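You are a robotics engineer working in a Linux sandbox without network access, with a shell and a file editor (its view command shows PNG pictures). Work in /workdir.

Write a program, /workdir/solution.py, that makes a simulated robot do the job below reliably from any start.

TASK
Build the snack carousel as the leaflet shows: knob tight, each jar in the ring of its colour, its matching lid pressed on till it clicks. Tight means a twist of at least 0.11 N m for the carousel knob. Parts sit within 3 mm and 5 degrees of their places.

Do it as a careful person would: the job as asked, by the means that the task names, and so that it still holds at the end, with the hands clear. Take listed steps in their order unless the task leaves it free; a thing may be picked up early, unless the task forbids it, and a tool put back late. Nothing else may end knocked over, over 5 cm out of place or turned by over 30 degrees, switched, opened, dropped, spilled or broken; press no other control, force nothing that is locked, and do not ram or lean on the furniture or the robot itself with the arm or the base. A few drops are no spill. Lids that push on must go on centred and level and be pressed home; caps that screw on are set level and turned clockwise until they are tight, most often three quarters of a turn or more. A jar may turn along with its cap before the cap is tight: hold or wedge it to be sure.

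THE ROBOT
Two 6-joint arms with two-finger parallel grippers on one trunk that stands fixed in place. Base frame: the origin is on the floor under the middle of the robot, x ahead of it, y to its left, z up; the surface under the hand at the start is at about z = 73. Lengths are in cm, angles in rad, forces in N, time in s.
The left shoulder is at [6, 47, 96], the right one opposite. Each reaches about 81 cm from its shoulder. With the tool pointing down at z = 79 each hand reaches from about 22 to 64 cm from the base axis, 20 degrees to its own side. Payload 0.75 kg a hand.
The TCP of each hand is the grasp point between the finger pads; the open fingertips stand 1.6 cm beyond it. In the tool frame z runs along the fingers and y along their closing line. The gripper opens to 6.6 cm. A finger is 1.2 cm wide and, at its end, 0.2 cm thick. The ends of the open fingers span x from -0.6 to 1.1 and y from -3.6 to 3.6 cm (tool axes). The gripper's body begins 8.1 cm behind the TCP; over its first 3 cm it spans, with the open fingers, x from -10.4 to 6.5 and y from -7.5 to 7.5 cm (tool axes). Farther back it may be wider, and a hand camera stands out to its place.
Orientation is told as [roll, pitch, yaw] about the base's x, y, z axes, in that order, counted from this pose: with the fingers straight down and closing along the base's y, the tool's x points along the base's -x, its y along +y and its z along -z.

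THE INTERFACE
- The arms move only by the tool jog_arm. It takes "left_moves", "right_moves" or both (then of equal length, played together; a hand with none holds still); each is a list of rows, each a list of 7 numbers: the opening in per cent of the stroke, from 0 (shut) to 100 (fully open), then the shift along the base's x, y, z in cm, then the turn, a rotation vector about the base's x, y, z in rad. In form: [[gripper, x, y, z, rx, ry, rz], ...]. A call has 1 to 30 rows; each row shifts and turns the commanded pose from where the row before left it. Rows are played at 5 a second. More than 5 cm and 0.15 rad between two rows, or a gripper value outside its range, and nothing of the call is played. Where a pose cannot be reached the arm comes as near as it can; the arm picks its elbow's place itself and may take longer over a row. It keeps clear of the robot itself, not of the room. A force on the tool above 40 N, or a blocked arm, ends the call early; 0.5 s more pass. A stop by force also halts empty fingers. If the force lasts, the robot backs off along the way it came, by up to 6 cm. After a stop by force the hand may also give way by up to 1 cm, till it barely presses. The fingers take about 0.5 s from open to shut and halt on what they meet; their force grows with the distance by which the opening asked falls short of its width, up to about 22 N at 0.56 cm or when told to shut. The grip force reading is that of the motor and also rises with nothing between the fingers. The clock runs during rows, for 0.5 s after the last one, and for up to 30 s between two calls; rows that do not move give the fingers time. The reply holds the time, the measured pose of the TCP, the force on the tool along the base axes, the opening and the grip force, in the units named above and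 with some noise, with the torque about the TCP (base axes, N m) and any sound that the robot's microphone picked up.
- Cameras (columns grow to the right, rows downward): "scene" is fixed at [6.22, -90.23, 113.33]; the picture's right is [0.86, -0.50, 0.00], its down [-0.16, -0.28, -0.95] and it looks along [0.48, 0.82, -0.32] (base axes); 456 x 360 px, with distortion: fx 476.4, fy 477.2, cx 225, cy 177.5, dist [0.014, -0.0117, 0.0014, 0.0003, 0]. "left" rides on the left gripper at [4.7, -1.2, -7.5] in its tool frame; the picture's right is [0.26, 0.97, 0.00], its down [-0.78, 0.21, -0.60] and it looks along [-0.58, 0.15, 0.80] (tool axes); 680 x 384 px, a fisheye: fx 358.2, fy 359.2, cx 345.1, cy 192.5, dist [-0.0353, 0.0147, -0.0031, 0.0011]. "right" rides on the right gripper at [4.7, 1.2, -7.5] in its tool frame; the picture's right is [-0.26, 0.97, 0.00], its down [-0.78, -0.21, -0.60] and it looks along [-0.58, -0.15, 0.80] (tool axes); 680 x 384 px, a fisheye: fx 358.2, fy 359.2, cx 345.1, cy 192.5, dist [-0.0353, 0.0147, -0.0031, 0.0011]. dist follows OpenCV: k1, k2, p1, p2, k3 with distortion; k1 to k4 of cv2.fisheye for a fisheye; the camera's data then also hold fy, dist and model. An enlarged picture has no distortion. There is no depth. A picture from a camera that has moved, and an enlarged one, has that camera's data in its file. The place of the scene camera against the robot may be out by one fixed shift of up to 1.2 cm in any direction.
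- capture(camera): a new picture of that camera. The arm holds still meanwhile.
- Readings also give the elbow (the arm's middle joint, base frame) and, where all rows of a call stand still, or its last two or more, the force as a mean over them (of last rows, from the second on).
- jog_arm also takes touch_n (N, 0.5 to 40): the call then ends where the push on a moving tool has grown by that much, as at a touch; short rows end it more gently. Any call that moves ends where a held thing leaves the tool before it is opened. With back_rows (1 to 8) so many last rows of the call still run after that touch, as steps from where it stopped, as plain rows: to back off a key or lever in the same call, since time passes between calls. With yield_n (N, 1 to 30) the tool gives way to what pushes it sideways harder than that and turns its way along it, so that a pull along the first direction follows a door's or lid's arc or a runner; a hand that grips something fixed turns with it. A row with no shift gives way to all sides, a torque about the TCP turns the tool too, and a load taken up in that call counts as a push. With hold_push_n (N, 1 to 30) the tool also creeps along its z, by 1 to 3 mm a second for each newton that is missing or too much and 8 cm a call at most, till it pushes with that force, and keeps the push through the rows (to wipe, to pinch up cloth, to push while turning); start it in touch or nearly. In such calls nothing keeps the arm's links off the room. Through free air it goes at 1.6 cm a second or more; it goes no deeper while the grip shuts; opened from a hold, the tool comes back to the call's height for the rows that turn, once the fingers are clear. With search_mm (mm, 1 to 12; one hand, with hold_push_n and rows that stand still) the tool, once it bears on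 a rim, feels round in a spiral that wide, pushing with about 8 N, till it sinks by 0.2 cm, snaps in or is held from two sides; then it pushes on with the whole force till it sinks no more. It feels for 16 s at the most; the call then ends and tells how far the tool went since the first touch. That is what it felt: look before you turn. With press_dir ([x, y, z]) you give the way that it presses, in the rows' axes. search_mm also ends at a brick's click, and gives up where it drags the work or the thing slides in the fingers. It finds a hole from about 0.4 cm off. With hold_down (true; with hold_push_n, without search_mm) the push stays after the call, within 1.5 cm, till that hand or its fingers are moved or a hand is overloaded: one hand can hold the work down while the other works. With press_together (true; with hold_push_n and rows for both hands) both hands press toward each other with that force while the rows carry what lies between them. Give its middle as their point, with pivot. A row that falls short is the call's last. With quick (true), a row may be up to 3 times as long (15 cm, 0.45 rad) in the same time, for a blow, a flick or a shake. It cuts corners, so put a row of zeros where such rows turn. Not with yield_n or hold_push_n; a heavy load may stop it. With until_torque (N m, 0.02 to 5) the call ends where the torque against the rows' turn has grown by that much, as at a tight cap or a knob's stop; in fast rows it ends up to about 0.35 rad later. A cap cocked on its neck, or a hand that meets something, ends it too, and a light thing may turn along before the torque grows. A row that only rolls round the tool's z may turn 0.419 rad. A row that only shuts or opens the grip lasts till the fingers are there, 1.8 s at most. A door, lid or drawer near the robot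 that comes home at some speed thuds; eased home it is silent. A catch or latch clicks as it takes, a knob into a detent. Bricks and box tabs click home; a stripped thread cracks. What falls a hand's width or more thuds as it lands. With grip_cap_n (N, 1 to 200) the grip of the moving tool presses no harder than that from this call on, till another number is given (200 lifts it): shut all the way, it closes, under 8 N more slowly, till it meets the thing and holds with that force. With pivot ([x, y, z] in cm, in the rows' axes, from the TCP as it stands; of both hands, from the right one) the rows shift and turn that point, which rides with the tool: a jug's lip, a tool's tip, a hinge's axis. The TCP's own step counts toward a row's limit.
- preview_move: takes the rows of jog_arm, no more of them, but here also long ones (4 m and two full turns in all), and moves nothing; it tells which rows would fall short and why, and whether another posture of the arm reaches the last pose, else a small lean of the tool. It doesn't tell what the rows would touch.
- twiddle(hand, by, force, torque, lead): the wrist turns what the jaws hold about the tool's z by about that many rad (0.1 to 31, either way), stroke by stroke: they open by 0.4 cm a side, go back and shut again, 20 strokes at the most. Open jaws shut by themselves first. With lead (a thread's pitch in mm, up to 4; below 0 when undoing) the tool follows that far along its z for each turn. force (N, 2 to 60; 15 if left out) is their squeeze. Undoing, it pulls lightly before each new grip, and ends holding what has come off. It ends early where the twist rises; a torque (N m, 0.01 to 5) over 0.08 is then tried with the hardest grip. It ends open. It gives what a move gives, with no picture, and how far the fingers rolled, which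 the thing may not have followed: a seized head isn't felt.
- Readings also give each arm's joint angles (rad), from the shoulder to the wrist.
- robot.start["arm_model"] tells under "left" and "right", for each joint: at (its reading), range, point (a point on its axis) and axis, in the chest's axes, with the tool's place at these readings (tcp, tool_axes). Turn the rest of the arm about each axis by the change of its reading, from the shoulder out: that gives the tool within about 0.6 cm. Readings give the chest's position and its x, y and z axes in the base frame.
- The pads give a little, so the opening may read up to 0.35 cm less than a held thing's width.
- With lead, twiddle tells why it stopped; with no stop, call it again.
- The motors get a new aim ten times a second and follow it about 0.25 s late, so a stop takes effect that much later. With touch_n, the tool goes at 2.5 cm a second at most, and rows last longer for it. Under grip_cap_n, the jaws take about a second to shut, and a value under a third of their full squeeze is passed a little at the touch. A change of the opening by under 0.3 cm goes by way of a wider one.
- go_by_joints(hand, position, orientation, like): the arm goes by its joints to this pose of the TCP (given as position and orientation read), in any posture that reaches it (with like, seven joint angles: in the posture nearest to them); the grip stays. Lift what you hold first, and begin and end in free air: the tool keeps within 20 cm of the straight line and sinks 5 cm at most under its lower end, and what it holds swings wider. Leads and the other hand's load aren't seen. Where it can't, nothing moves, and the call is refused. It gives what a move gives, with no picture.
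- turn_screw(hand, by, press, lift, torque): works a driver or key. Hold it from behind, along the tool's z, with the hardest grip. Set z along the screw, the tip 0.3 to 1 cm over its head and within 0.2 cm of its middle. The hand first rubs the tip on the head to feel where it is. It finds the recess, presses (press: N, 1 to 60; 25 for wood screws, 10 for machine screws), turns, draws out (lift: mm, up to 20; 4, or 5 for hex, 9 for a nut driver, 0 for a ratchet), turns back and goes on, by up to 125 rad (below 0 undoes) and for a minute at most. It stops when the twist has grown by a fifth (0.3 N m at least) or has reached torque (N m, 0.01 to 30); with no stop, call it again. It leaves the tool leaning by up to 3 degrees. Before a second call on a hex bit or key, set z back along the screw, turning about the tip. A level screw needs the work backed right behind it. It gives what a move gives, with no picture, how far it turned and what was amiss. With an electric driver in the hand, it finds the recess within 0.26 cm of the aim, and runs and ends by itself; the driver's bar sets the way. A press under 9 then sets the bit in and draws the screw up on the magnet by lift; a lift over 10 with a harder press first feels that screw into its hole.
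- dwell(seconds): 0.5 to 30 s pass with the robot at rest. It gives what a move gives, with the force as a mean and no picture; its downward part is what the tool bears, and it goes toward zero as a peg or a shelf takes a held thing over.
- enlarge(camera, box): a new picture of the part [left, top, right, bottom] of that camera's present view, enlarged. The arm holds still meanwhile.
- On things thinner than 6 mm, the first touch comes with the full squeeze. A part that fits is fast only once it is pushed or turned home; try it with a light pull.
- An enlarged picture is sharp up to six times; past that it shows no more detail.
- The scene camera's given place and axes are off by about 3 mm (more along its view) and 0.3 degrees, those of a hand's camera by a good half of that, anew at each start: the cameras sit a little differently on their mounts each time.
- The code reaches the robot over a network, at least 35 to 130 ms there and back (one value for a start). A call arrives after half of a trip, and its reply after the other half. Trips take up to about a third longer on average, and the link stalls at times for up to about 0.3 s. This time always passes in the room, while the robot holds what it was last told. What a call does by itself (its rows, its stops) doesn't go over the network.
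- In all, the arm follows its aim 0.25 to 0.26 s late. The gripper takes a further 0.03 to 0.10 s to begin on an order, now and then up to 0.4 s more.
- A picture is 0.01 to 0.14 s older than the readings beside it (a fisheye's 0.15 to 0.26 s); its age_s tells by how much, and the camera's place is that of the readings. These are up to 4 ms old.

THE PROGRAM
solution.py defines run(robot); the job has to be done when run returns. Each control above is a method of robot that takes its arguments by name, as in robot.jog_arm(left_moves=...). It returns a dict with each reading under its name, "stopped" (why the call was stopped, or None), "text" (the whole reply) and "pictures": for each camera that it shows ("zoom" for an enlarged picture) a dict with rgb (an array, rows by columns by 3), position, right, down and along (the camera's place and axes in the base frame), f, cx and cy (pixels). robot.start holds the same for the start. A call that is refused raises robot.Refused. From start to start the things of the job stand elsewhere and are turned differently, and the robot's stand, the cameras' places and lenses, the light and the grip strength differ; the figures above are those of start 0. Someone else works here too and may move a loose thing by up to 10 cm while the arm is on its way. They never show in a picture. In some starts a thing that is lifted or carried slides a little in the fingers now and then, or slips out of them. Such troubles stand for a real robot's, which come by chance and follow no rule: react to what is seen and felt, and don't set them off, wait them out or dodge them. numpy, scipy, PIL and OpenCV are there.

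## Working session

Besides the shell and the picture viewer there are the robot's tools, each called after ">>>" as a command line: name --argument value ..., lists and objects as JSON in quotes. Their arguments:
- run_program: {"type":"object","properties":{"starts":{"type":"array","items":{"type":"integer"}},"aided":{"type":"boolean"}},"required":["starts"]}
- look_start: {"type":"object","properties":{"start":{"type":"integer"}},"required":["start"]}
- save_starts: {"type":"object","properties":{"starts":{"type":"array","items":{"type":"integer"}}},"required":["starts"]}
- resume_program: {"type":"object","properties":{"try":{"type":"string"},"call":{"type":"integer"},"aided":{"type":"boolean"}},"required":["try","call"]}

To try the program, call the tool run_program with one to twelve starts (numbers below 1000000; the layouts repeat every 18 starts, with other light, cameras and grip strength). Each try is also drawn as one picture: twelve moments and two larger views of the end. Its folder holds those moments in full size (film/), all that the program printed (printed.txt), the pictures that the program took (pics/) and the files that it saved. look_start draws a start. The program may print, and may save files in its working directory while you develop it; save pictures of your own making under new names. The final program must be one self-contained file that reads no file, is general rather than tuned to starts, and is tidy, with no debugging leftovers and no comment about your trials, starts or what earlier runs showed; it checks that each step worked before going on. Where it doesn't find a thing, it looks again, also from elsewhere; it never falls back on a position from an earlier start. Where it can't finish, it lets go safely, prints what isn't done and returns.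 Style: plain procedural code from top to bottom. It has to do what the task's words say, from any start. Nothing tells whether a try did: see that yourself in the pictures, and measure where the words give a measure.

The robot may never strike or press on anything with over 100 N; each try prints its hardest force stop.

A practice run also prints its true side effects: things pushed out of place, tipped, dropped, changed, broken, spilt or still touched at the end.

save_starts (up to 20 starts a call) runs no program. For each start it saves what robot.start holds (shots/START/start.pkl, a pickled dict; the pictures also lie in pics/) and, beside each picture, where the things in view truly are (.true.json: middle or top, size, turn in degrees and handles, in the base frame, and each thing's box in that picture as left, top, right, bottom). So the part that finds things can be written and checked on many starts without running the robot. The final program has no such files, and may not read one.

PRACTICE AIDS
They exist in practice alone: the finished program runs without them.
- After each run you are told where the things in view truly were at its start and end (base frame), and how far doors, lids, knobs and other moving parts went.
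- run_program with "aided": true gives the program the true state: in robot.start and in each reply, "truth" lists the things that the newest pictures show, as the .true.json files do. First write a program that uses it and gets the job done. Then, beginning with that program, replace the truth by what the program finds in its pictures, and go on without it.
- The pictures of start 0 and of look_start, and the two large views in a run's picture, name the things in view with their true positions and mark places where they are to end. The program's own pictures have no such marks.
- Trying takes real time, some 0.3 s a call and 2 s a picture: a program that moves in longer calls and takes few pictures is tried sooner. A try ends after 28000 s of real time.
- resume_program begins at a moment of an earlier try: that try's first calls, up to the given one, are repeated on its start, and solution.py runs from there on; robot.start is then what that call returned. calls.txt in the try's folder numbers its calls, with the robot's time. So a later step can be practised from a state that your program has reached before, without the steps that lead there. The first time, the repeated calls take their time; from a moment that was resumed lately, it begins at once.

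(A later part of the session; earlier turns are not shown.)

```bash
cd /workdir && cat src/01_head.py src/04b_finding.py
```

```text
"""Builds the snack carousel: bearing ring, turntable, column, knob, five jars, five lids.

The hand cameras find each part by its colour and fit its outline. One Kalman filter keeps the
poses of the parts together with the errors of both arms, so that each picture also calibrates
the arm that took it. Lengths are in cm, angles in rad.
"""
import cv2
import numpy as np
from numpy.linalg import inv, norm
from scipy.spatial.transform import Rotation

DEGREE = np.pi / 180
AHEAD, LEFT, UP = np.eye(3)

# The arms.
JOINTS = [0, 1, 3, 4, 5, 6]
UPPER_ARM, FOREARM, HAND_LENGTH = np.array([5.955, 0, 30]), 30.0, 19.98
TOOL_IN_HAND = np.array([[0, 0, 1.0], [0, 1, 0], [-1, 0, 0]])
TOOL_DOWN = np.diag([-1.0, 1, -1])
WEIGHTS = np.array([6, 6.5, 3.5])                         # N, at the elbow, the wrist and the tool
SOFTNESS = np.array([20, 3.3, 3.1, 14, 12, 20]) / 1000    # how far a joint gives for each N m
STICKING = np.array([5.2, 2.2, 2.2, 1.5, 2, 4]) / 1000    # how far friction holds it back
STICKING_UNDER_LOAD = np.array([0, 1.75, 1.9, 0, 0, 0]) / 1000
STROKE, FINGERTIP, PAD_MIDDLE = 6.6, 1.6, 0.3
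CAMERA_PLACE = np.array([4.71, 1.25, -7.55])              # on the right tool; the left mirrors it

# The place of work.
TABLE_HEIGHT = 73.0
BOARD = np.array([17.0, 38.0, 0.9])                       # half depth, half width, thickness
PLINTH_FRONT, PLINTH_TOP = 16.5, 84.0                     # what the arms stand on

# Paints: soft limits (none, full, full, none) of hue, saturation and brightness.
COLOURS = ["red", "yellow", "green", "blue", "purple"]    # the rings, counter-clockwise
PAINTS = {
    "red": ((-22, -12, 11, 17), (.25, .42, 2, 3), (.15, .3, 8, 9)),
    "yellow": ((31, 39, 58, 66), (.44, .54, 2, 3), (.2, .35, 8, 9)),
    "green": ((60, 80, 155, 175), (.12, .22, 2, 3), (.08, .16, 8, 9)),
    "blue": ((202, 212, 243, 255), (.09, .17, 2, 3), (.13, .22, 8, 9)),
    "purple": ((250, 262, 325, 342), (.12, .2, 2, 3), (.1, .2, 8, 9)),
    "brown": ((-10, 4, 26, 32), (.08, .17, .58, .7), (.1, .18, .56, .7)),
    "gold": ((24, 31, 50, 60), (.48, .58, 2, 3), (.1, .2, 8, 9)),
    "white": ((-99, -98, 458, 459), (-2, -1, .17, .26), (.62, .76, 8, 9)),
    "wood": ((20, 29, 45, 56), (.2, .3, .5, .6), (.3, .45, 8, 9)),
}
YELLOW_IN_GLARE = ((42, 47, 62, 70), (.2, .28, 2, 3), (.6, .75, 8, 9))
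WOOD_RGB = np.array([217, 181.5, 130]) / 255

# Each part is a stack of upright drums: x, y, outer radius, inner radius, bottom, top, paint,
# and the edges that show (t top rim, b bottom rim, s sides, h rim of the hole, f its floor).
RING_PLACES = [(7 * np.cos(a), 7 * np.sin(a)) for a in np.arange(5) * 72 * DEGREE]
SHAPES = {
    "base": [(0, 0, 8.5, 0, 0.1, 0.8, "brown", "tb"), (0, 0, 4.5, 0, 0.8, 1.6, "brown", ""),
             (0, 0, 0.5, 0, 1.9, 12.65, None, "s"), (0, 0, 0.39, 0, 12.65, 14.15, None, "s")],
    "bearing": [(0, 0, 2.43, 0.55, 0.8, 0.85, "white", "th"), (0, 0, 2.43, 0.55, 0.03, 0.8, None, "bs")],
    "turntable": [(0, 0, 10.44, 0, 0.05, 0.5, None, "tb"), (0, 0, 1.41, 0.54, 0.5, 3.9, None, "tsh")]
    + [(x, y, 3.12, 2.9, 0.5, 1.41, colour, "tbshf") for (x, y), colour in zip(RING_PLACES, COLOURS)],
    "column": [(0, 0, 1.2, 0.63, 0.05, 5.96, "gold", "tbsh")],
    "knob": [(0, 0, 1.2, 0, 0, 1.83, "gold", "bs"), (0, 0, 1.67, 0, 1.83, 2.55, "gold", "tbs"),
             (0, 0, 1.32, 0, 2.55, 3.1, "gold", "t")],
    "jar": [(0, 0, 2.7, 2.6, 0.1, 2.55, "own", "tbs"), (0, 0, 2.7, 2.5, 5.5, 5.9, "own", "tb"),
            (0, 0, 2.3, 0, 0.1, 6.4, None, ""), (0, 0, 2.6, 2.6, 0, 7.0, None, "")],
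    "lid": [(0, 0, 2.9, 0, 0.05, 1.17, "own", "tbs"), (0, 0, 0.89, 0, 1.3, 2.55, "own", "ts")],
}
LEAST_WORTH = {"base": .3, "turntable": .25, "bearing": .35, "column": .3, "knob": .3, "jar": .25, "lid": .4}

# Where each part is pinched: how high on its axis, how far behind the fingertips, and its width there.
GRIPS = {"bearing": (0.65, 0.3, 4.8), "turntable": (2.7, 1.0, 2.76), "column": (4.4, 1.0, 2.36),
         "knob": (2.15, 0.8, 3.2), "jar": (4.6, 1.2, 5.4), "lid": (2.0, 0.35, 1.78)}
FAR_JAR_GRIPS = [(5.5, 0.7), (5.8, 0.2)]
AZIMUTHS, LEANS = np.arange(-180, 180, 10) * DEGREE, np.arange(0, 71, 5) * DEGREE
STAND_OFF, HOVER = 6.0, 1.6

# How high each part sits on its carrier, and how far above that it first meets it.
SEATS = {"bearing": (1.9, 12.3), "turntable": (2.8, 11.4), "column": (6.7, 7.5), "knob": (12.85, 1.35),
         "jar": (0.5, 0.9), "lid": (6.05, 0.95)}
SPINDLE_SHOULDER, THREAD_START, PITCH = 12.65, 13.6, 0.125
TIGHT, IDLE_TWIST = 0.11, 0.12                            # N m: what is asked, and what the joints alone read

# Poses from which the right hand overlooks the table (x, y, z, azimuth, lean); the left mirrors them.
LOOKOUTS = [(24, -25, 103, 5, -8), (27, -9, 102, 25, -8), (25, -44, 102, 5, -5),
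            (45, -28, 100, 0, 0), (43, -46, 100, 20, 15), (42, -14, 101, -10, 20),
            (33, 2, 100, -50, 0), (28, -42, 98, 65, -5), (50, -48, 97, 55, 10)]
PARKED = 2

STEPS = [["bearing"], ["turntable"], ["column"], ["knob"],
         [f"{colour} jar" for colour in COLOURS], [f"{colour} lid" for colour in COLOURS]]
TRIES = 7

# The filter's numbers for one arm, and how little is known of them at first.
OFFSETS, SHIFT, MOUNT, PLAY = slice(0, 6), slice(6, 9), slice(9, 15), slice(15, 21)
ARM_DOUBT = np.r_[np.array([.9, .7, .7, 2.5, 2.5, 2.5]) * DEGREE, [.9] * 3, [.19] * 3, [.004] * 3, [.0007] * 6]
ARM_DRIFT = np.r_[np.array([.01, .02, .02, .05, .05, .05]) * DEGREE, [.01] * 3, [0] * 12]


class Record:
    """A plain bundle of named values."""

    def __init__(self, **values):
        self.__dict__.update(values)


class Setback(Exception):
    """A step did not work out as planned."""


# ---------------------------------------------------------- finding things

def beyond_board(job, place):
    """How far outside the board's edge a place lies, and the way outward."""
    board = where(job, job.things["board"])
    local = (inv(board) @ np.r_[place, 1])[:2]
    beyond = np.abs(local) - BOARD[:2]
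    outward = np.sign(local) * (np.maximum(beyond, 0) + 1e-3 * (beyond == beyond.max()))
    return box_distance(beyond), board[:3, :2] @ unit(outward)


def stances(job, thing, place):
    """The poses in which the thing can stand near this place, each with its doubt."""
    beyond, outward = beyond_board(job, place)
    radius = thing.drums[0, 2]
    found = []
    if beyond < 1.5:
        found.append((make_pose([*place[:2], TABLE_HEIGHT + BOARD[2]]), doubt_of(1.5, 0.01, 0.06, 0.1)))
    if beyond > radius - 1.5:
        found.append((make_pose([*place[:2], TABLE_HEIGHT]), doubt_of(1.5, 0.01, 0.06, 0.1)))
    if -2 < beyond < radius + 1.5 and radius > 2:
        slant = BOARD[2] / (radius + np.clip(beyond, 0, radius))
        pose = make_pose([*place[:2], TABLE_HEIGHT + radius * slant], turn(slant * np.cross(UP, outward)))
        found.append((pose, doubt_of(1.5, 0.06, 0.2, 0.1)))
    return found


def lying_stances(job, thing, place):
    radius, height = size_of(thing)
    floor = TABLE_HEIGHT + BOARD[2] * (beyond_board(job, place)[0] < 0)
    on_side = make_pose(axes=turn(np.pi / 2 * LEFT)) @ raised(-height / 2)
    return [(make_pose([*place[:2], floor + radius]) @ spun(angle) @ on_side, doubt_of(1.5, 0.05, 0.2, 0.4))
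            for angle in np.arange(6) * np.pi / 3]


def patches(job, picture, paint, height, least_area):
    """Where, at this height over the table, patches of a paint lie that no known thing explains."""
    mask = (picture.paints[list(PAINTS).index(paint)] > 0.5) & picture.open
    mask = cv2.morphologyEx(mask.astype(np.uint8), cv2.MORPH_CLOSE, np.ones((5, 5)))
    _, _, stats, middles = cv2.connectedComponentsWithStats(mask)
    camera = camera_of(picture.arm, job.state)
    rays = rays_through(picture, middles[1:])
    distances = (camera[2, 3] - TABLE_HEIGHT - 0.6 - height) / np.maximum(-rays @ camera[2, :3], 0.01)
    places = carry(camera, rays * distances[:, None])
    areas = stats[1:, cv2.CC_STAT_AREA] * (distances / picture.focal[0]) ** 2
    keep = (areas > least_area) & (np.abs(places[:, :2] - [52, 0]) < [32.5, 61]).all(1)
    keep &= ~behind([pair for pair in others_in(job, picture, None) if size_of(pair[0])[0] < 5], 200 * rays, 0)
    return places[keep][np.argsort(-areas[keep])[:4]]


def guesses(job, picture, thing, lying):
    """Poses in the room, with their doubts, where the thing might be."""
    if thing.kind == "turntable":
        rings = [(np.r_[spot, 0], place) for spot, colour in zip(RING_PLACES, COLOURS)
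                 for place in patches(job, picture, colour, 1, 1)]
        found = []
        for i, (spot, place) in enumerate(rings):
            for other_spot, other_place in rings[:i]:
                if abs(norm(place - other_place) / (norm(spot - other_spot) + 1e-6) - 1) < 0.2:
                    yaw = spun(heading(place - other_place) - heading(spot - other_spot))
                    middle = (place + other_place - yaw[:3, :3] @ (spot + other_spot)) / 2
                    votes = sum(max(2.5 - norm(middle + yaw[:3, :3] @ s - p), 0) for s, p in rings)
                    found += [(votes, pose @ yaw, doubt) for pose, doubt in stances(job, thing, middle)]
        return [guess[1:] for guess in sorted(found, key=lambda guess: -guess[0])[:2]]
    height = {"jar": 3, "column": 3, "knob": 2}.get(thing.kind, 1)
    places = patches(job, picture, thing.paints[0], height, 40 if thing.kind == "base" else 2)
    return [guess for place in places for guess in (lying_stances if lying else stances)(job, thing, place)]


def middle_of(thing, pose):
    return pose[:3, 3] + pose[:3, 2] * size_of(thing)[1] / 2


def worth_of(thing, match, fit):
    """How surely this is the thing: its paints and edges agree, a lid is plain and snacks are lumpy."""
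    limits = {"lid": ([0.62, 0.8], [0.5, 1]), "jar": ([0.72, 0.88], [1, 0.2])}.get(thing.kind, ([0], [1]))
    return match.score * fit.score * np.interp(match.evenness, *limits)


def try_guess(job, picture, thing, pose, doubt):
    """Fits the thing near a guessed pose. Gives the fit with its worth, or None."""
    camera = camera_of(picture.arm, job.state)
    others, expected = others_in(job, picture, thing), inv(camera) @ pose
    spread = turned_spread(camera[:3, :3].T, np.maximum(doubt, doubt_of(0.25, 0.015)))
    match = match_shape(picture, others, thing, expected, spread)
    if match.score < 0.3 or match.whole < (0.75 if size_of(thing)[0] < 5 else 0.45):
        return None
    fit = fit_outline(job, picture, others, thing, match.pose, expected, spread, 4)
    if fit:
        fit.thing, fit.guess, fit.doubt, fit.match = thing, pose, doubt, match
        fit.place, fit.worth = middle_of(thing, camera @ fit.pose), worth_of(thing, match, fit)
    return fit


def is_taken(job, thing, place):
    """Whether another thing is known to stand at this place."""
    return any(norm((middle_of(other, where(job, other)) - place)[:2]) < size_of(other)[0] + size_of(thing)[0] - 1
               for other in job.things.values() if other.known and not other.misses and other is not thing
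               and other.kind != "board" and not (other.carrier and other.carrier.kind == "arm"))


def search(job, picture, things, lying=False):
    """Looks for these things all over the picture. Takes in those that show more plainly than before."""
    fits = [try_guess(job, picture, thing, *guess) for thing in things
            for guess in guesses(job, picture, thing, lying)]
    found = []
    for fit in sorted(filter(None, fits), key=lambda fit: -fit.worth):
        thing = fit.thing
        least = max(LEAST_WORTH[thing.kind], thing.worth + 0.04 if thing.known and not thing.misses else 0)
        if fit.worth - 0.1 * lying > least and thing.name not in found and not is_taken(job, thing, fit.place):
            pose = make_pose((fit.place - middle_of(thing, fit.guess)) * [1, 1, 0]) @ fit.guess
            near_edge = -2 < beyond_board(job, pose[:3, 3])[0] < thing.drums[0, 2] + 1
            put(job, thing, None, pose, fit.doubt + near_edge * doubt_of(0, 0.06 * (thing.drums[0, 2] > 2), 0.4))
            take_in(job, picture, thing, fit)
            thing.worth = fit.worth - 0.1 * lying
            found.append(thing.name)
    return found


def fit_near(job, picture, thing, doubt, paint_weight, wanted):
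    """Fits a known thing near where it should be. Gives the match and the fit, each None if there is none."""
    expected, spread = expect(job, picture, thing, doubt)
    unsure, small = np.sqrt(np.trace(spread[:3, :3])), size_of(thing)[0] < 5
    if unsure > 2 and not (thing.kind == "board" or wanted and thing.carrier) or (
            small and expected[2, 3] < 0.2 * norm(expected[:3, 3])):
        return None, None
    others = others_in(job, picture, thing)
    match = match_shape(picture, others, thing, expected, 2 * spread + np.diag(doubt_of(0.07, 0.003) ** 2),
                        9 if unsure > 0.7 or wanted else 6, paint_weight)
    by_edges = match.shown < 0.25
    if by_edges and thing is not picture.arm.held and (unsure > 0.7 or small and not wanted):
        return None, None
    fit = fit_outline(job, picture, others, thing, match.pose, expected, spread, 12 if unsure > 2 else 4)
    painted = not by_edges and (match.score > 0.2 or wanted and match.cover > 0.6)
    least = 0.3 if painted else 0.42 if by_edges or thing is picture.arm.held else 0.55 if wanted else 1
    if not fit or fit.surprise > 30 or fit.score < least:
        return match, None
    fit.doubt, fit.match = doubt, match
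    return match, fit


def track(job, picture, thing, doubts=()):
    """Finds a known thing again, with the best of these doubts. Tells whether it did; None if it is out of view."""
    close = thing.carrier is not None and norm(seen_pose(picture, thing, job.state)[:3, 3]) < 20
    tries = [fit_near(job, picture, thing, doubt, weight, bool(doubts))
             for doubt in doubts or [0.0] for weight in ([1, 0.25] if doubts or close else [1])]
    if thing.kind == "turntable" and thing.done and not any(fit and fit.score > 0.54 for _, fit in tries):
        tries.append(fit_near(job, picture, thing, doubt_of(0.6, 0.01, 0, 0.15), 1, True))
    fits = [fit for _, fit in tries if fit]
    if not fits:
        match = tries[0][0]
        return False if match and (min(match.shown, match.whole) > 0.7 or doubts and match.shown > 0.25) else None
    fit = max(fits, key=lambda fit: fit.score + 0.3 * fit.match.cover - 0.003 * fit.surprise - 0.07 * norm(fit.doubt))
    loosen(job, loose_slot(thing), fit.doubt)
    take_in(job, picture, thing, fit)
    if fit.match.whole > 0.75:
        thing.worth = max(thing.worth, worth_of(thing, fit.match, fit))
    return True


def is_lost(thing):
    return not thing.known or thing.misses > 0


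def lose(job, thing):
    """Notes that the thing has to be looked for, beginning under where it was."""
    put(job, thing, None, make_pose([*where(job, thing)[:2, 3], TABLE_HEIGHT + BOARD[2]]), doubt_of(5, 0))
    thing.misses, thing.done = 1, False


def note_rest(job, thing):
    """A thing that stands clear of the board's edge is level, on the board or on the table."""
    pose = where(job, thing)
    beyond = beyond_board(job, pose[:3, 3])[0]
    if tilt_of(pose) < 0.12 and not -1.2 < beyond < thing.drums[0, 2] + 0.5:
        floor = TABLE_HEIGHT + BOARD[2] * (beyond < 0)
        if abs(pose[2, 3] - floor) < 0.6:
            believe(job, lambda state: pose_of(thing, state)[..., [0, 1, 2], [2, 2, 3]] - [0, 0, floor],
                    [0.002, 0.002, 0.03])
            thing.resting = True


def fit_fingers(job, picture, arm):
    """Finds the open fingers in the picture, which tells how the camera sits on the hand."""
    expected, spread = expect(job, picture, arm)
    unsure = np.sqrt(spread[0, 0])
    shifts = unsure * grid(*[[0, -1.7, 1.7] if unsure > 0.05 else [0]] * 3)
    fits = [fit_outline(job, picture, [], arm, pose, expected, spread, 50 * unsure)
            for pose in make_pose(shifts) @ expected]
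    fit = max(filter(None, fits), key=lambda fit: fit.score)
    if fit.score > 0.78:
        take_in(job, picture, arm, fit)


def study(job, arm, shot, wanted=None, doubts=(0.0,)):
    """Takes in a picture: tracks the known things, the wanted one most keenly, and searches for the lost ones."""
    tool = reported_camera(shot) @ inv(arm.camera)
    arm.camera_shifts.append((tool - links(arm, arm.joints)[2])[:3, 3])
    refine_joints(arm, make_pose(-np.median(arm.camera_shifts, 0)) @ tool)
    forget(job, arm.slot[PLAY], ARM_DOUBT[PLAY])
    loosen(job, arm.slot, ARM_DRIFT)
    picture = new_picture(job, arm, shot)
    if arm.opening > STROKE - 0.05:
        fit_fingers(job, picture, arm)
    seen = []
    for thing in sorted(job.things.values(), key=lambda thing: thing is not arm.held):
        found = track(job, picture, thing, doubts if thing is wanted else ()) if thing.known else None
        if found is not None:
            thing.misses = 0 if found or thing.carrier or thing.kind == "board" else thing.misses + 1
            seen += [thing.name] * found
    for kinds, lying in ((["base", "turntable"], False), (["lid", "jar"], False),
                         (["bearing", "column", "knob"], False), (["jar", "column", "knob"], True)):
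        if np.trace(expect(job, picture, job.things["board"])[1][:3, :3]) < 1.5:
            things = [thing for thing in job.things.values() if thing.kind in kinds and not thing.carrier
                      and (is_lost(thing) or job.surveying and thing.worth < 0.55 and not lying)]
            seen += search(job, picture, things, lying)
    for thing in map(job.things.get, seen):
        thing.sightings += 1
        if thing.carrier is None and not thing.resting:
            note_rest(job, thing)
    job.carousel_seen = any(name == "base" or job.things[name].done for name in seen)
    return seen


def look(job, arm, wanted=None, doubts=(0.0,)):
    """Takes a picture with this hand's camera. Gives the names of the things seen."""
    return study(job, arm, job.robot.capture(camera=arm.name)["pictures"][arm.name], wanted, doubts)
```

```bash
cd /workdir && cat src/05_motion.py src/06_planning.py
```

```text
# ------------------------------------------------------------------ motion

def leaning(place, azimuth, lean):
    """The tool at this place, its fingers swung from straight down toward the azimuth."""
    swing = turn(np.multiply.outer(-np.asarray(lean), LEFT)) @ TOOL_DOWN
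    return make_pose(place) @ spun(azimuth) @ make_pose(axes=swing)


def readings_for(job, arm, pose):
    """The joint readings at which the tool truly has this pose; nan where the arm can't well do it."""
    own = job.state[arm.slot]
    joints = joints_for(arm, make_pose(-own[SHIFT]) @ pose) - own[OFFSETS]
    low = np.maximum(arm.limits[:, 0] + 0.06, [-2, -1, 0.45, -2.0, 0.12, -9])
    high = np.minimum(arm.limits[:, 1] - 0.01, [2, 9, 2.75, 2.0, 9, 9])
    return np.where(((joints > low) & (joints < high)).all(-1, keepdims=True), joints, np.nan)


def strain(joints):
    """How awkward a posture is: bowed far forward, stretched out, straight in the wrist or twisted."""
    excess = np.maximum((joints[..., [1, 2, 4]] - [1.12, 0.95, 0.55]) / [0.03, -0.3, -0.2], 0)
    return np.nan_to_num((excess ** 2).sum(-1) + 0.2 * joints[..., 3] ** 2 + 0.1 * joints[..., 5] ** 2, nan=np.inf)


def hand_balls(arm, opening):
    """Balls (x, y, z, radius) in the tool's frame that fill the hand."""
    finger = [(.3, .25, 1.15, .45), (.2, .5, .2, .7), (-.5, .9, -1.2, .75), (.7, .9, -1.2, .75),
              (-1, 1.25, -2.8, .95), (.9, 1.25, -2.8, .95), (-1.3, 1.7, -4.6, 1.2), (1.1, 1.7, -4.6, 1.2),
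              (-1, 2.2, -6.6, 1.6), (1, 2.2, -6.6, 1.6)]
    balls = [(x, side * (y + opening / 2), z, radius) for x, y, z, radius in finger for side in (-1, 1)]
    balls += [(x, y, -9.25, 1.6) for x in (-.8, .8) for y in np.linspace(-6.3, 6.3, 6)]
    balls += [(5.2, 1.2 * arm.sign, -8.6, 1.8), (3, 1.2 * arm.sign, -9.5, 1.6), (-1.2, 0, -12.2, 3.2),
              (-6, 0, -12.7, 2.6), (-9, 0, -12.7, 2.6), (0, 0, -16, 3.6)]
    return np.array(balls)


def load_balls(job, arm):
    """The hand's balls, with balls of no size on the rims of what it holds."""
    balls = hand_balls(arm, arm.grip * STROKE / 100 if arm.grip else arm.opening)
    if not arm.held:
        return balls
    points = [(radius * np.cos(a), radius * np.sin(a), height)
              for _, _, radius, _, low, high in arm.held.drums[:2] for height in (low, high)
              for a in np.arange(0, 2 * np.pi, min(0.8, 2 / radius))]
    points = carry(inv(where(job, arm)) @ where(job, arm.held), np.array(points + [(0, 0, 0)]))
    return np.vstack([balls, np.c_[points, np.zeros(len(points))]])


def box_distance(beyond):
    return norm(np.maximum(beyond, 0), axis=-1) + np.minimum(beyond.max(-1), 0)


def distance_to(job, thing, points):
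    local = carry(inv(where(job, thing)), points)
    if thing.kind == "board":
        return box_distance(np.abs(local + BOARD * UP) - BOARD)
    x, y, radius, _, low, high = thing.drums.T
    out = np.hypot(local[..., :1] - x, local[..., 1:2] - y) - radius
    return box_distance(np.stack([out, np.maximum(low - local[..., 2:], local[..., 2:] - high)], -1)).min(-1)


def distance_to_leaflet(job, points):
    """The leaflet leans back behind the board, along the stretch where no part stands."""
    to_board = inv(where(job, job.things["board"]))
    places = [(to_board @ where(job, thing))[:2, 3] for thing in job.things.values()
              if thing.known and thing.carrier is None]
    job.leaflet_end = max([job.leaflet_end] + [y + 6.5 for x, y in places if x > 19 and y < -15])
    x, y, z = np.moveaxis(carry(to_board, points), -1, 0)
    return box_distance(np.stack([0.89 * (18 - x) + 0.45 * z, job.leaflet_end - y, y - 28, z - 29], -1))


def clearance(job, arm, joints, balls, ignore=(), floor_slack=0.0):
    """The least gap between the arm, at each of these joint readings, and all that is around it."""
    own = job.state[arm.slot]
    gaps = np.full(joints.shape[:-1], -np.inf)
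    valid = np.isfinite(joints).all(-1)
    if not valid.any():
        return gaps
    elbow, wrist, tool = links(arm, joints[valid] + own[OFFSETS])
    forearm = np.linspace(wrist, elbow, 7, axis=1)[:, :5]
    points = np.concatenate([carry(tool, balls[:, :3]), forearm], 1) + own[SHIFT]
    nearest = np.minimum(points[..., 2] - TABLE_HEIGHT + floor_slack,
                         box_distance(points[..., ::2] - [PLINTH_FRONT + 1, PLINTH_TOP + 1]))
    for thing in job.things.values():
        if thing.known and thing.kind == "board":
            nearest = np.minimum(nearest, distance_to(job, thing, points) + floor_slack)
            nearest = np.minimum(nearest, distance_to_leaflet(job, points))
        elif thing.known and thing.carrier is not arm and thing.name not in ignore:
            close = norm(points - where(job, thing)[:3, 3], axis=-1) < thing.drums[:, 2:].max() + 10
            nearest[close] = np.minimum(nearest[close], distance_to(job, thing, points[close]))
    gaps[valid] = (nearest - np.r_[balls[:, 3], [3.8] * 5]).min(-1)
    return gaps


def line(first, second, count=8):
    return nudge(first, np.linspace(0, 1, count)[:, None] * step_between(first, second))


def paced(arm, path, speed):
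    """Cuts a path of joint readings into rows, gently started and ended; speed 1 is the fastest."""
    tools = links(arm, path)[2]
    steps = step_between(tools[:-1], tools[1:])
    lengths = np.max([norm(steps[:, :3], axis=1) / 3.0, norm(steps[:, 3:], axis=1) / 0.1,
                      np.abs(np.diff(path, axis=0)).max(1) / 0.16], 0)
    along = np.r_[0, np.cumsum(lengths + 1e-9)] / speed
    ramp = np.arange(int(along[-1] + 2.6)) + 0.6
    shares = np.cumsum(np.minimum(np.minimum(ramp, ramp[::-1]) / 2, 1))
    return np.transpose([np.interp(shares / shares[-1] * along[-1], along, joint) for joint in path.T])


def joint_torques(arm, joints):
    """What the arm's weight and the burden on its tool put on each joint, in N m."""
    elbow, wrist, tool = links(arm, np.vstack([joints, joints + 1e-5 * np.eye(6)]))
    energy = np.c_[elbow[:, 2], wrist[:, 2], tool[:, 2, 3]] @ (WEIGHTS + [0, 0, arm.burden]) / 100
    return (energy[0] - energy[1:]) / 1e-5


def command_for(arm, aim):
    """The pose to ask for: it leads every joint by what load and friction take from it."""
    torques = joint_torques(arm, aim)
    lead = arm.sense * (STICKING + STICKING_UNDER_LOAD * np.abs(torques)) - SOFTNESS * torques
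    return links(arm, aim + lead)[2]


def play(job, arm, aims):
    """Plays a row for each aim, and notes what was heard and whether the hand lost what it held."""
    rows, job.mover = [], arm
    for aim in aims:
        arm.sense = np.clip(arm.sense + (aim - arm.aim) / 0.0006, -1, 1)
        command = command_for(arm, aim)
        step = step_between(arm.command, command)
        pieces = int(max(norm(step[:3]) / 4.9, norm(step[3:]) / 0.148)) + 1
        rows += [[float(arm.grip)] + (step / pieces).round(7).tolist()] * pieces
        arm.aim, arm.command = aim, command
    for first in range(0, len(rows), 30):
        reply = job.robot.jog_arm(**{arm.name + "_moves": rows[first:first + 30]})
        take_readings(job, reply)
        job.heard += str(reply.get("heard", ""))
        cut_short = reply["stopped"] or next((key for key in reply if "out of reach" in key), None)
        if cut_short:
            arm.aim, arm.sense, arm.burden = arm.joints, np.zeros(6), 0.0
            arm.command = command_for(arm, arm.aim)
            break
    if arm.held and arm.opening < min(arm.held.width - 1.1, 2):
        thing, arm.held = arm.held, None
        lose(job, thing)
        raise Setback(f"the {thing.name} slipped out of the fingers")
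    if cut_short:
        raise Setback(cut_short)


def follow(job, arm, path, speed=1.0, free=True):
    """Moves along a path of joint readings. In free air, what it ends off by corrects later moves."""
    if not np.isfinite(path).all():
        raise Setback(f"the {arm.name} arm does not reach there")
    start, aims = arm.aim, paced(arm, np.vstack([arm.aim, path]), speed)
    play(job, arm, np.vstack([aims, aims[-1]]))
    if free:
        began, aimed, ended = links(arm, [start, arm.aim, arm.joints])[2]
        error = step_between(aimed, ended)
        scatter = doubt_of(0.1, 0.005) * np.interp(norm((aimed - began)[:3, 3]), [1, 4], [4, 1])
        arm.command = nudge(arm.command, error - 0.72 * np.clip(error, -scatter, scatter))
        arm.aim = arm.joints


def aimed_pose(job, arm):
    own = job.state[arm.slot]
    return make_pose(own[SHIFT]) @ links(arm, arm.aim + own[OFFSETS])[2]


def glide(job, arm, pose, speed=0.4, free=True):
    """Moves the tool to the pose along a straight line."""
    return follow(job, arm, readings_for(job, arm, line(aimed_pose(job, arm), pose)[1:]), speed, free)


def settle(job, arm, pose, aside, height, tries=4):
    """Edges the tool on until it is at the pose, to within so much to the side and in height."""
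    for _ in range(tries):
        error = step_between(where(job, arm), pose)
        if norm(error / doubt_of(aside, aside / 6, height, aside / 3)) < 1:
            break
        glide(job, arm, pose)


def way_up(job, arm, pose):
    """Joint readings along a way straight up from the pose, drawn in where the arm is too short."""
    inward = unit((arm.shoulder - pose[:3, 3]) * [1, 1, 0])
    way = []
    for height in np.arange(0, 26, 2.0):
        shifts = height * UP + np.outer([0, .1, .2, .35, .5, -.2], height * inward)
        joints = readings_for(job, arm, make_pose(shifts) @ pose)
        way += list(joints[np.isfinite(joints).all(1)][:1])
    return np.array(way).reshape(-1, 6)


def travel(job, arm, pose):
    """Takes the tool up, across and down to the pose, over all that stands or may have been put in the way."""
    start, balls = aimed_pose(job, arm), load_balls(job, arm)
    if not np.isfinite(readings_for(job, arm, pose)).all():
        raise Setback(f"the {arm.name} arm does not reach there")
    if norm(step_between(start, pose) * [1, 1, 0.3, 8, 8, 8]) < 1.5:
        return glide(job, arm, pose)
    up, down = np.vstack([arm.aim, way_up(job, arm, start)[1:]]), way_up(job, arm, pose)
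    clear_up, clear_down = (np.flatnonzero(clearance(job, arm, way, balls, (), -7) > 2.5) for way in (up, down))
    for i, j in sorted(grid(clear_up, clear_down), key=sum):
        across = np.linspace(up[i], down[j], int(np.abs(down[j] - up[i]).max() / 0.04) + 2)
        if clearance(job, arm, across, balls, (), -7).min() > 2.2:
            return follow(job, arm, np.vstack([up[:i], across, down[:j][::-1]]), 0.8 if arm.held else 1.0)
    raise Setback(f"the {arm.name} arm has no free way")


# ---------------------------------------------------------------- planning
# The parts are round, so a hand may take one from any side and set it down from any other.
# Only the lean of the fingers against the part's axis stays as it is.

def unspun(pose):
    """The pose without its turn about its own axis."""
    return make_pose(pose[:3, 3], turn(unit(np.cross(UP, pose[:3, 2])) * tilt_of(pose)))


def azimuth_of(tool):
    return wrap(heading(tool[..., :3, 1]) - np.pi / 2)


def grip_at(thing, pose, azimuth, lean):
    """The tool's pose when it pinches the thing, which has this pose."""
    height, depth = thing.pinch
    return unspun(pose) @ leaning(height * UP, azimuth, lean) @ make_pose([-PAD_MIDDLE, 0, depth - FINGERTIP])


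def backed_off(tool, share=1.0):
    return tool @ raised(-share * STAND_OFF * np.clip(-tool[..., 2, 2], 0.6, 1))


def crowding(gaps):
    return np.where(gaps > 0.1, 2 * np.clip(1.3 - gaps, 0, 2) ** 2, np.inf)


def grip_costs(job, arm, thing, pose, rise, slack):
    """How ill each lean (rows) and azimuth (columns) serves to hold the thing here, to lift it and to leave it."""
    tools = grip_at(thing, pose, *np.meshgrid(AZIMUTHS, LEANS))
    poses = [tools, backed_off(tools, 0.5), backed_off(tools), raised(rise / 2) @ tools, raised(rise) @ tools]
    joints = readings_for(job, arm, np.array(poses))
    joints[:, ~np.isfinite(joints).all((0, 3))] = np.nan
    opening = min(thing.width + slack, STROKE)
    balls, ignore = hand_balls(arm, opening), [thing.name]
    gaps = np.minimum(clearance(job, arm, joints, balls[4:], ignore),
                      clearance(job, arm, joints, balls[:4], ignore, 2) + 0.3).min(0)
    tips = grid([-0.1, 0.75], [-opening / 2 - 0.4, opening / 2 + 0.4], [FINGERTIP], [0])
    gaps[clearance(job, arm, joints[0], tips, job.things) < 0] = 0
    return strain(joints).max(0) + crowding(gaps)


def seat_of(job, thing):
    """What is to carry the thing, and the pose that it is to have in the room."""
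    if thing.kind == "jar":
        carrier, spot = job.things["turntable"], RING_PLACES[COLOURS.index(thing.colour)]
    else:
        carrier, spot = job.things[thing.colour + " jar" if thing.colour else "base"], (0, 0)
    return carrier, where(job, carrier) @ make_pose([*spot, SEATS[thing.kind][0]])


def seat_costs(job, arm, thing):
    return grip_costs(job, arm, thing, seat_of(job, thing)[1], SEATS[thing.kind][1] + HOVER, 0.8)


def turn_record(job, thing, angle):
    """Notes that the thing has turned about the upright."""
    thing.anchor = thing.anchor @ spun(angle)


def off_front(job, arm, thing):
    """The angle round the spindle from the side that faces the arm to the thing's seat."""
    middle = where(job, job.things["base"])[:3, 3]
    return wrap(heading(seat_of(job, thing)[1][:3, 3] - middle) - heading(arm.shoulder - middle))


def plan_for(job, arm, thing, waiting=()):
    """The cheapest way to bring the thing to its seat: how to take it, and how to turn the turntable first."""
    taking = grip_costs(job, arm, thing, where(job, thing), 3, 1.4) + 1.2 * LEANS[:, None] ** 2
    options = [(3.5 + taking, None)]
    angles = wrap(np.arange(-2, 3) * 0.63 - off_front(job, arm, thing)) if thing.colour else []
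    for angle in [0, *angles]:
        turn_record(job, job.things["turntable"], angle)
        setting = seat_costs(job, arm, thing)
        bother = 0.7 * (angle != 0) + 0.1 * abs(angle) + sum(0.12 * (abs(off_front(job, arm, other)) > 1)
                                                             for other in waiting)
        turn_record(job, job.things["turntable"], -angle)
        if thing.kind == "knob":
            bother += 0.25 * np.maximum(7 - (setting < 2).sum(1, keepdims=True), 0)
        options.append((taking + setting.min(1, keepdims=True) + bother + 9 * (LEANS[:, None] > 0.72), angle))
    costs, angle = min(options, key=lambda option: option[0].min())
    lean, azimuth = np.unravel_index(costs.argmin(), costs.shape)
    return Record(arm=arm, cost=costs.min(), way=(AZIMUTHS[azimuth], LEANS[lean]), angle=angle,
                  in_two_goes=angle is None, pinch=thing.pinch)


def arms_for(job, thing):
    """Both arms, first the one on the thing's side of the job."""
    return list(job.arms.values())[::-1 if thing.colour else 1]


def best_plan(job, thing, waiting=()):
    """The plan for the nearer arm; where that does badly, with a shallower grip or for the other arm."""
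    usual, (near, far) = GRIPS[thing.kind][:2], arms_for(job, thing)
    ways = [(near, usual), (far, usual)] + [(near, pinch) for pinch in FAR_JAR_GRIPS if thing.kind == "jar"]
    plans = []
    for number, (arm, pinch) in enumerate(ways):
        if all(plan.cost > 3.5 + number for plan in plans):
            thing.pinch = pinch
            plans.append(plan_for(job, arm, thing, waiting))
            plans[-1].cost += number
    plan = min(plans, key=lambda plan: plan.cost)
    thing.pinch = plan.pinch
    return plan


def free_spot(job, arm, thing):
    """A pose on the board, with room all round and within easy reach, and an azimuth to set the thing there."""
    places = carry(where(job, job.things["board"]), grid(np.arange(-12, 13, 2.0), np.arange(-32, 33, 2.0), [0]))
    room = np.min([distance_to(job, other, places + UP) for other in job.things.values()
                   if other.known and other.kind != "board" and other is not thing], 0) - size_of(thing)[0]
    reach = norm((places - arm.shoulder)[:, :2], axis=1)
    for number in np.argsort(0.15 * np.abs(reach - 52) - np.minimum(room, 6))[:60:3]:
        pose = make_pose(places[number])
        costs = grip_costs(job, arm, thing, pose, 3, 1.0)[lean_number(job, arm)]
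        if room[number] > 1.5 and costs.min() < 4:
            return pose, AZIMUTHS[costs.argmin()]
    raise Setback(f"there is no room to set down the {thing.name}")


def lean_number(job, arm):
    """Which of the leans the hand has against the thing that it holds."""
    return np.abs(np.pi - tilt_of(inv(where(job, arm.held)) @ where(job, arm)) - LEANS).argmin()


def viewpoint(job, arm, thing, distance, used=()):
    """A pose of the tool from which its camera sees the thing well, from a side not used before."""
    place = middle_of(thing, where(job, thing))
    azimuths, leans = grid(AZIMUTHS, np.arange(-5, 36, 10) * DEGREE).T
    eye = arm.camera[:3, 3]
    tools = leaning(place, azimuths, leans) @ make_pose(-eye - distance * unit(2.5 * UP - eye))
    joints = readings_for(job, arm, tools)
    costs = strain(joints) + 0.3 * norm(joints - arm.aim, axis=1) + np.abs(leans - 0.25)
    costs[clearance(job, arm, joints, load_balls(job, arm)) < 2.6] = np.inf
    sight = np.linspace(place, carry(tools, eye[None])[:, 0], 14, axis=1)[:, 2:]
    for other in job.things.values():
        if other.known and other is not thing and size_of(other)[0] < 5:
            costs += distance_to(job, other, sight).min(1) < 1
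    for pose in used:
        costs += 3 * np.exp(-wrap(azimuths - azimuth_of(pose)) ** 2 / 0.5)
    if not np.isfinite(costs.min()):
        raise Setback(f"the {arm.name} hand has no view of the {thing.name}")
    return tools[costs.argmin()]


def plan_sweep(job, arm, angle):
    """Poses in which the shut fingers, set between two rings, draw the turntable round by up to this angle."""
    turntable = where(job, job.things["turntable"])
    front = heading(arm.shoulder - turntable[:3, 3])
    gaps = wrap(heading(turntable[:3, 0]) + np.arange(36, 360, 72) * DEGREE - front)
    gap, share, lean = grid(gaps, [1, 0.75, 0.5, 0.35, 0.2], np.array([15, 25, 35]) * DEGREE).T
    along = gap + np.linspace(0, angle, 12)[:, None] * share
    tools = (make_pose(turntable[:3, 3]) @ spun(front + along) @ leaning([9.3, 0, 0.5], np.pi - 0.2 * along, lean)
             @ make_pose([-0.76, 0, -FINGERTIP]))
    joints = readings_for(job, arm, np.concatenate([raised(2) @ tools[:1], tools]))
    balls = hand_balls(arm, 0)
    riding = [thing.name for thing in job.things.values() if thing.carrier]
    room = np.minimum(clearance(job, arm, joints[:2], balls, ["turntable"]).min(0),
                      clearance(job, arm, joints, balls, riding).min(0))
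    costs = strain(joints).max(0) + crowding(room) + 3 * (1 - share)
    if not np.isfinite(costs.min()):
        raise Setback("the fingers do not reach the turntable")
    return tools[:, costs.argmin()], angle * share[costs.argmin()]
```

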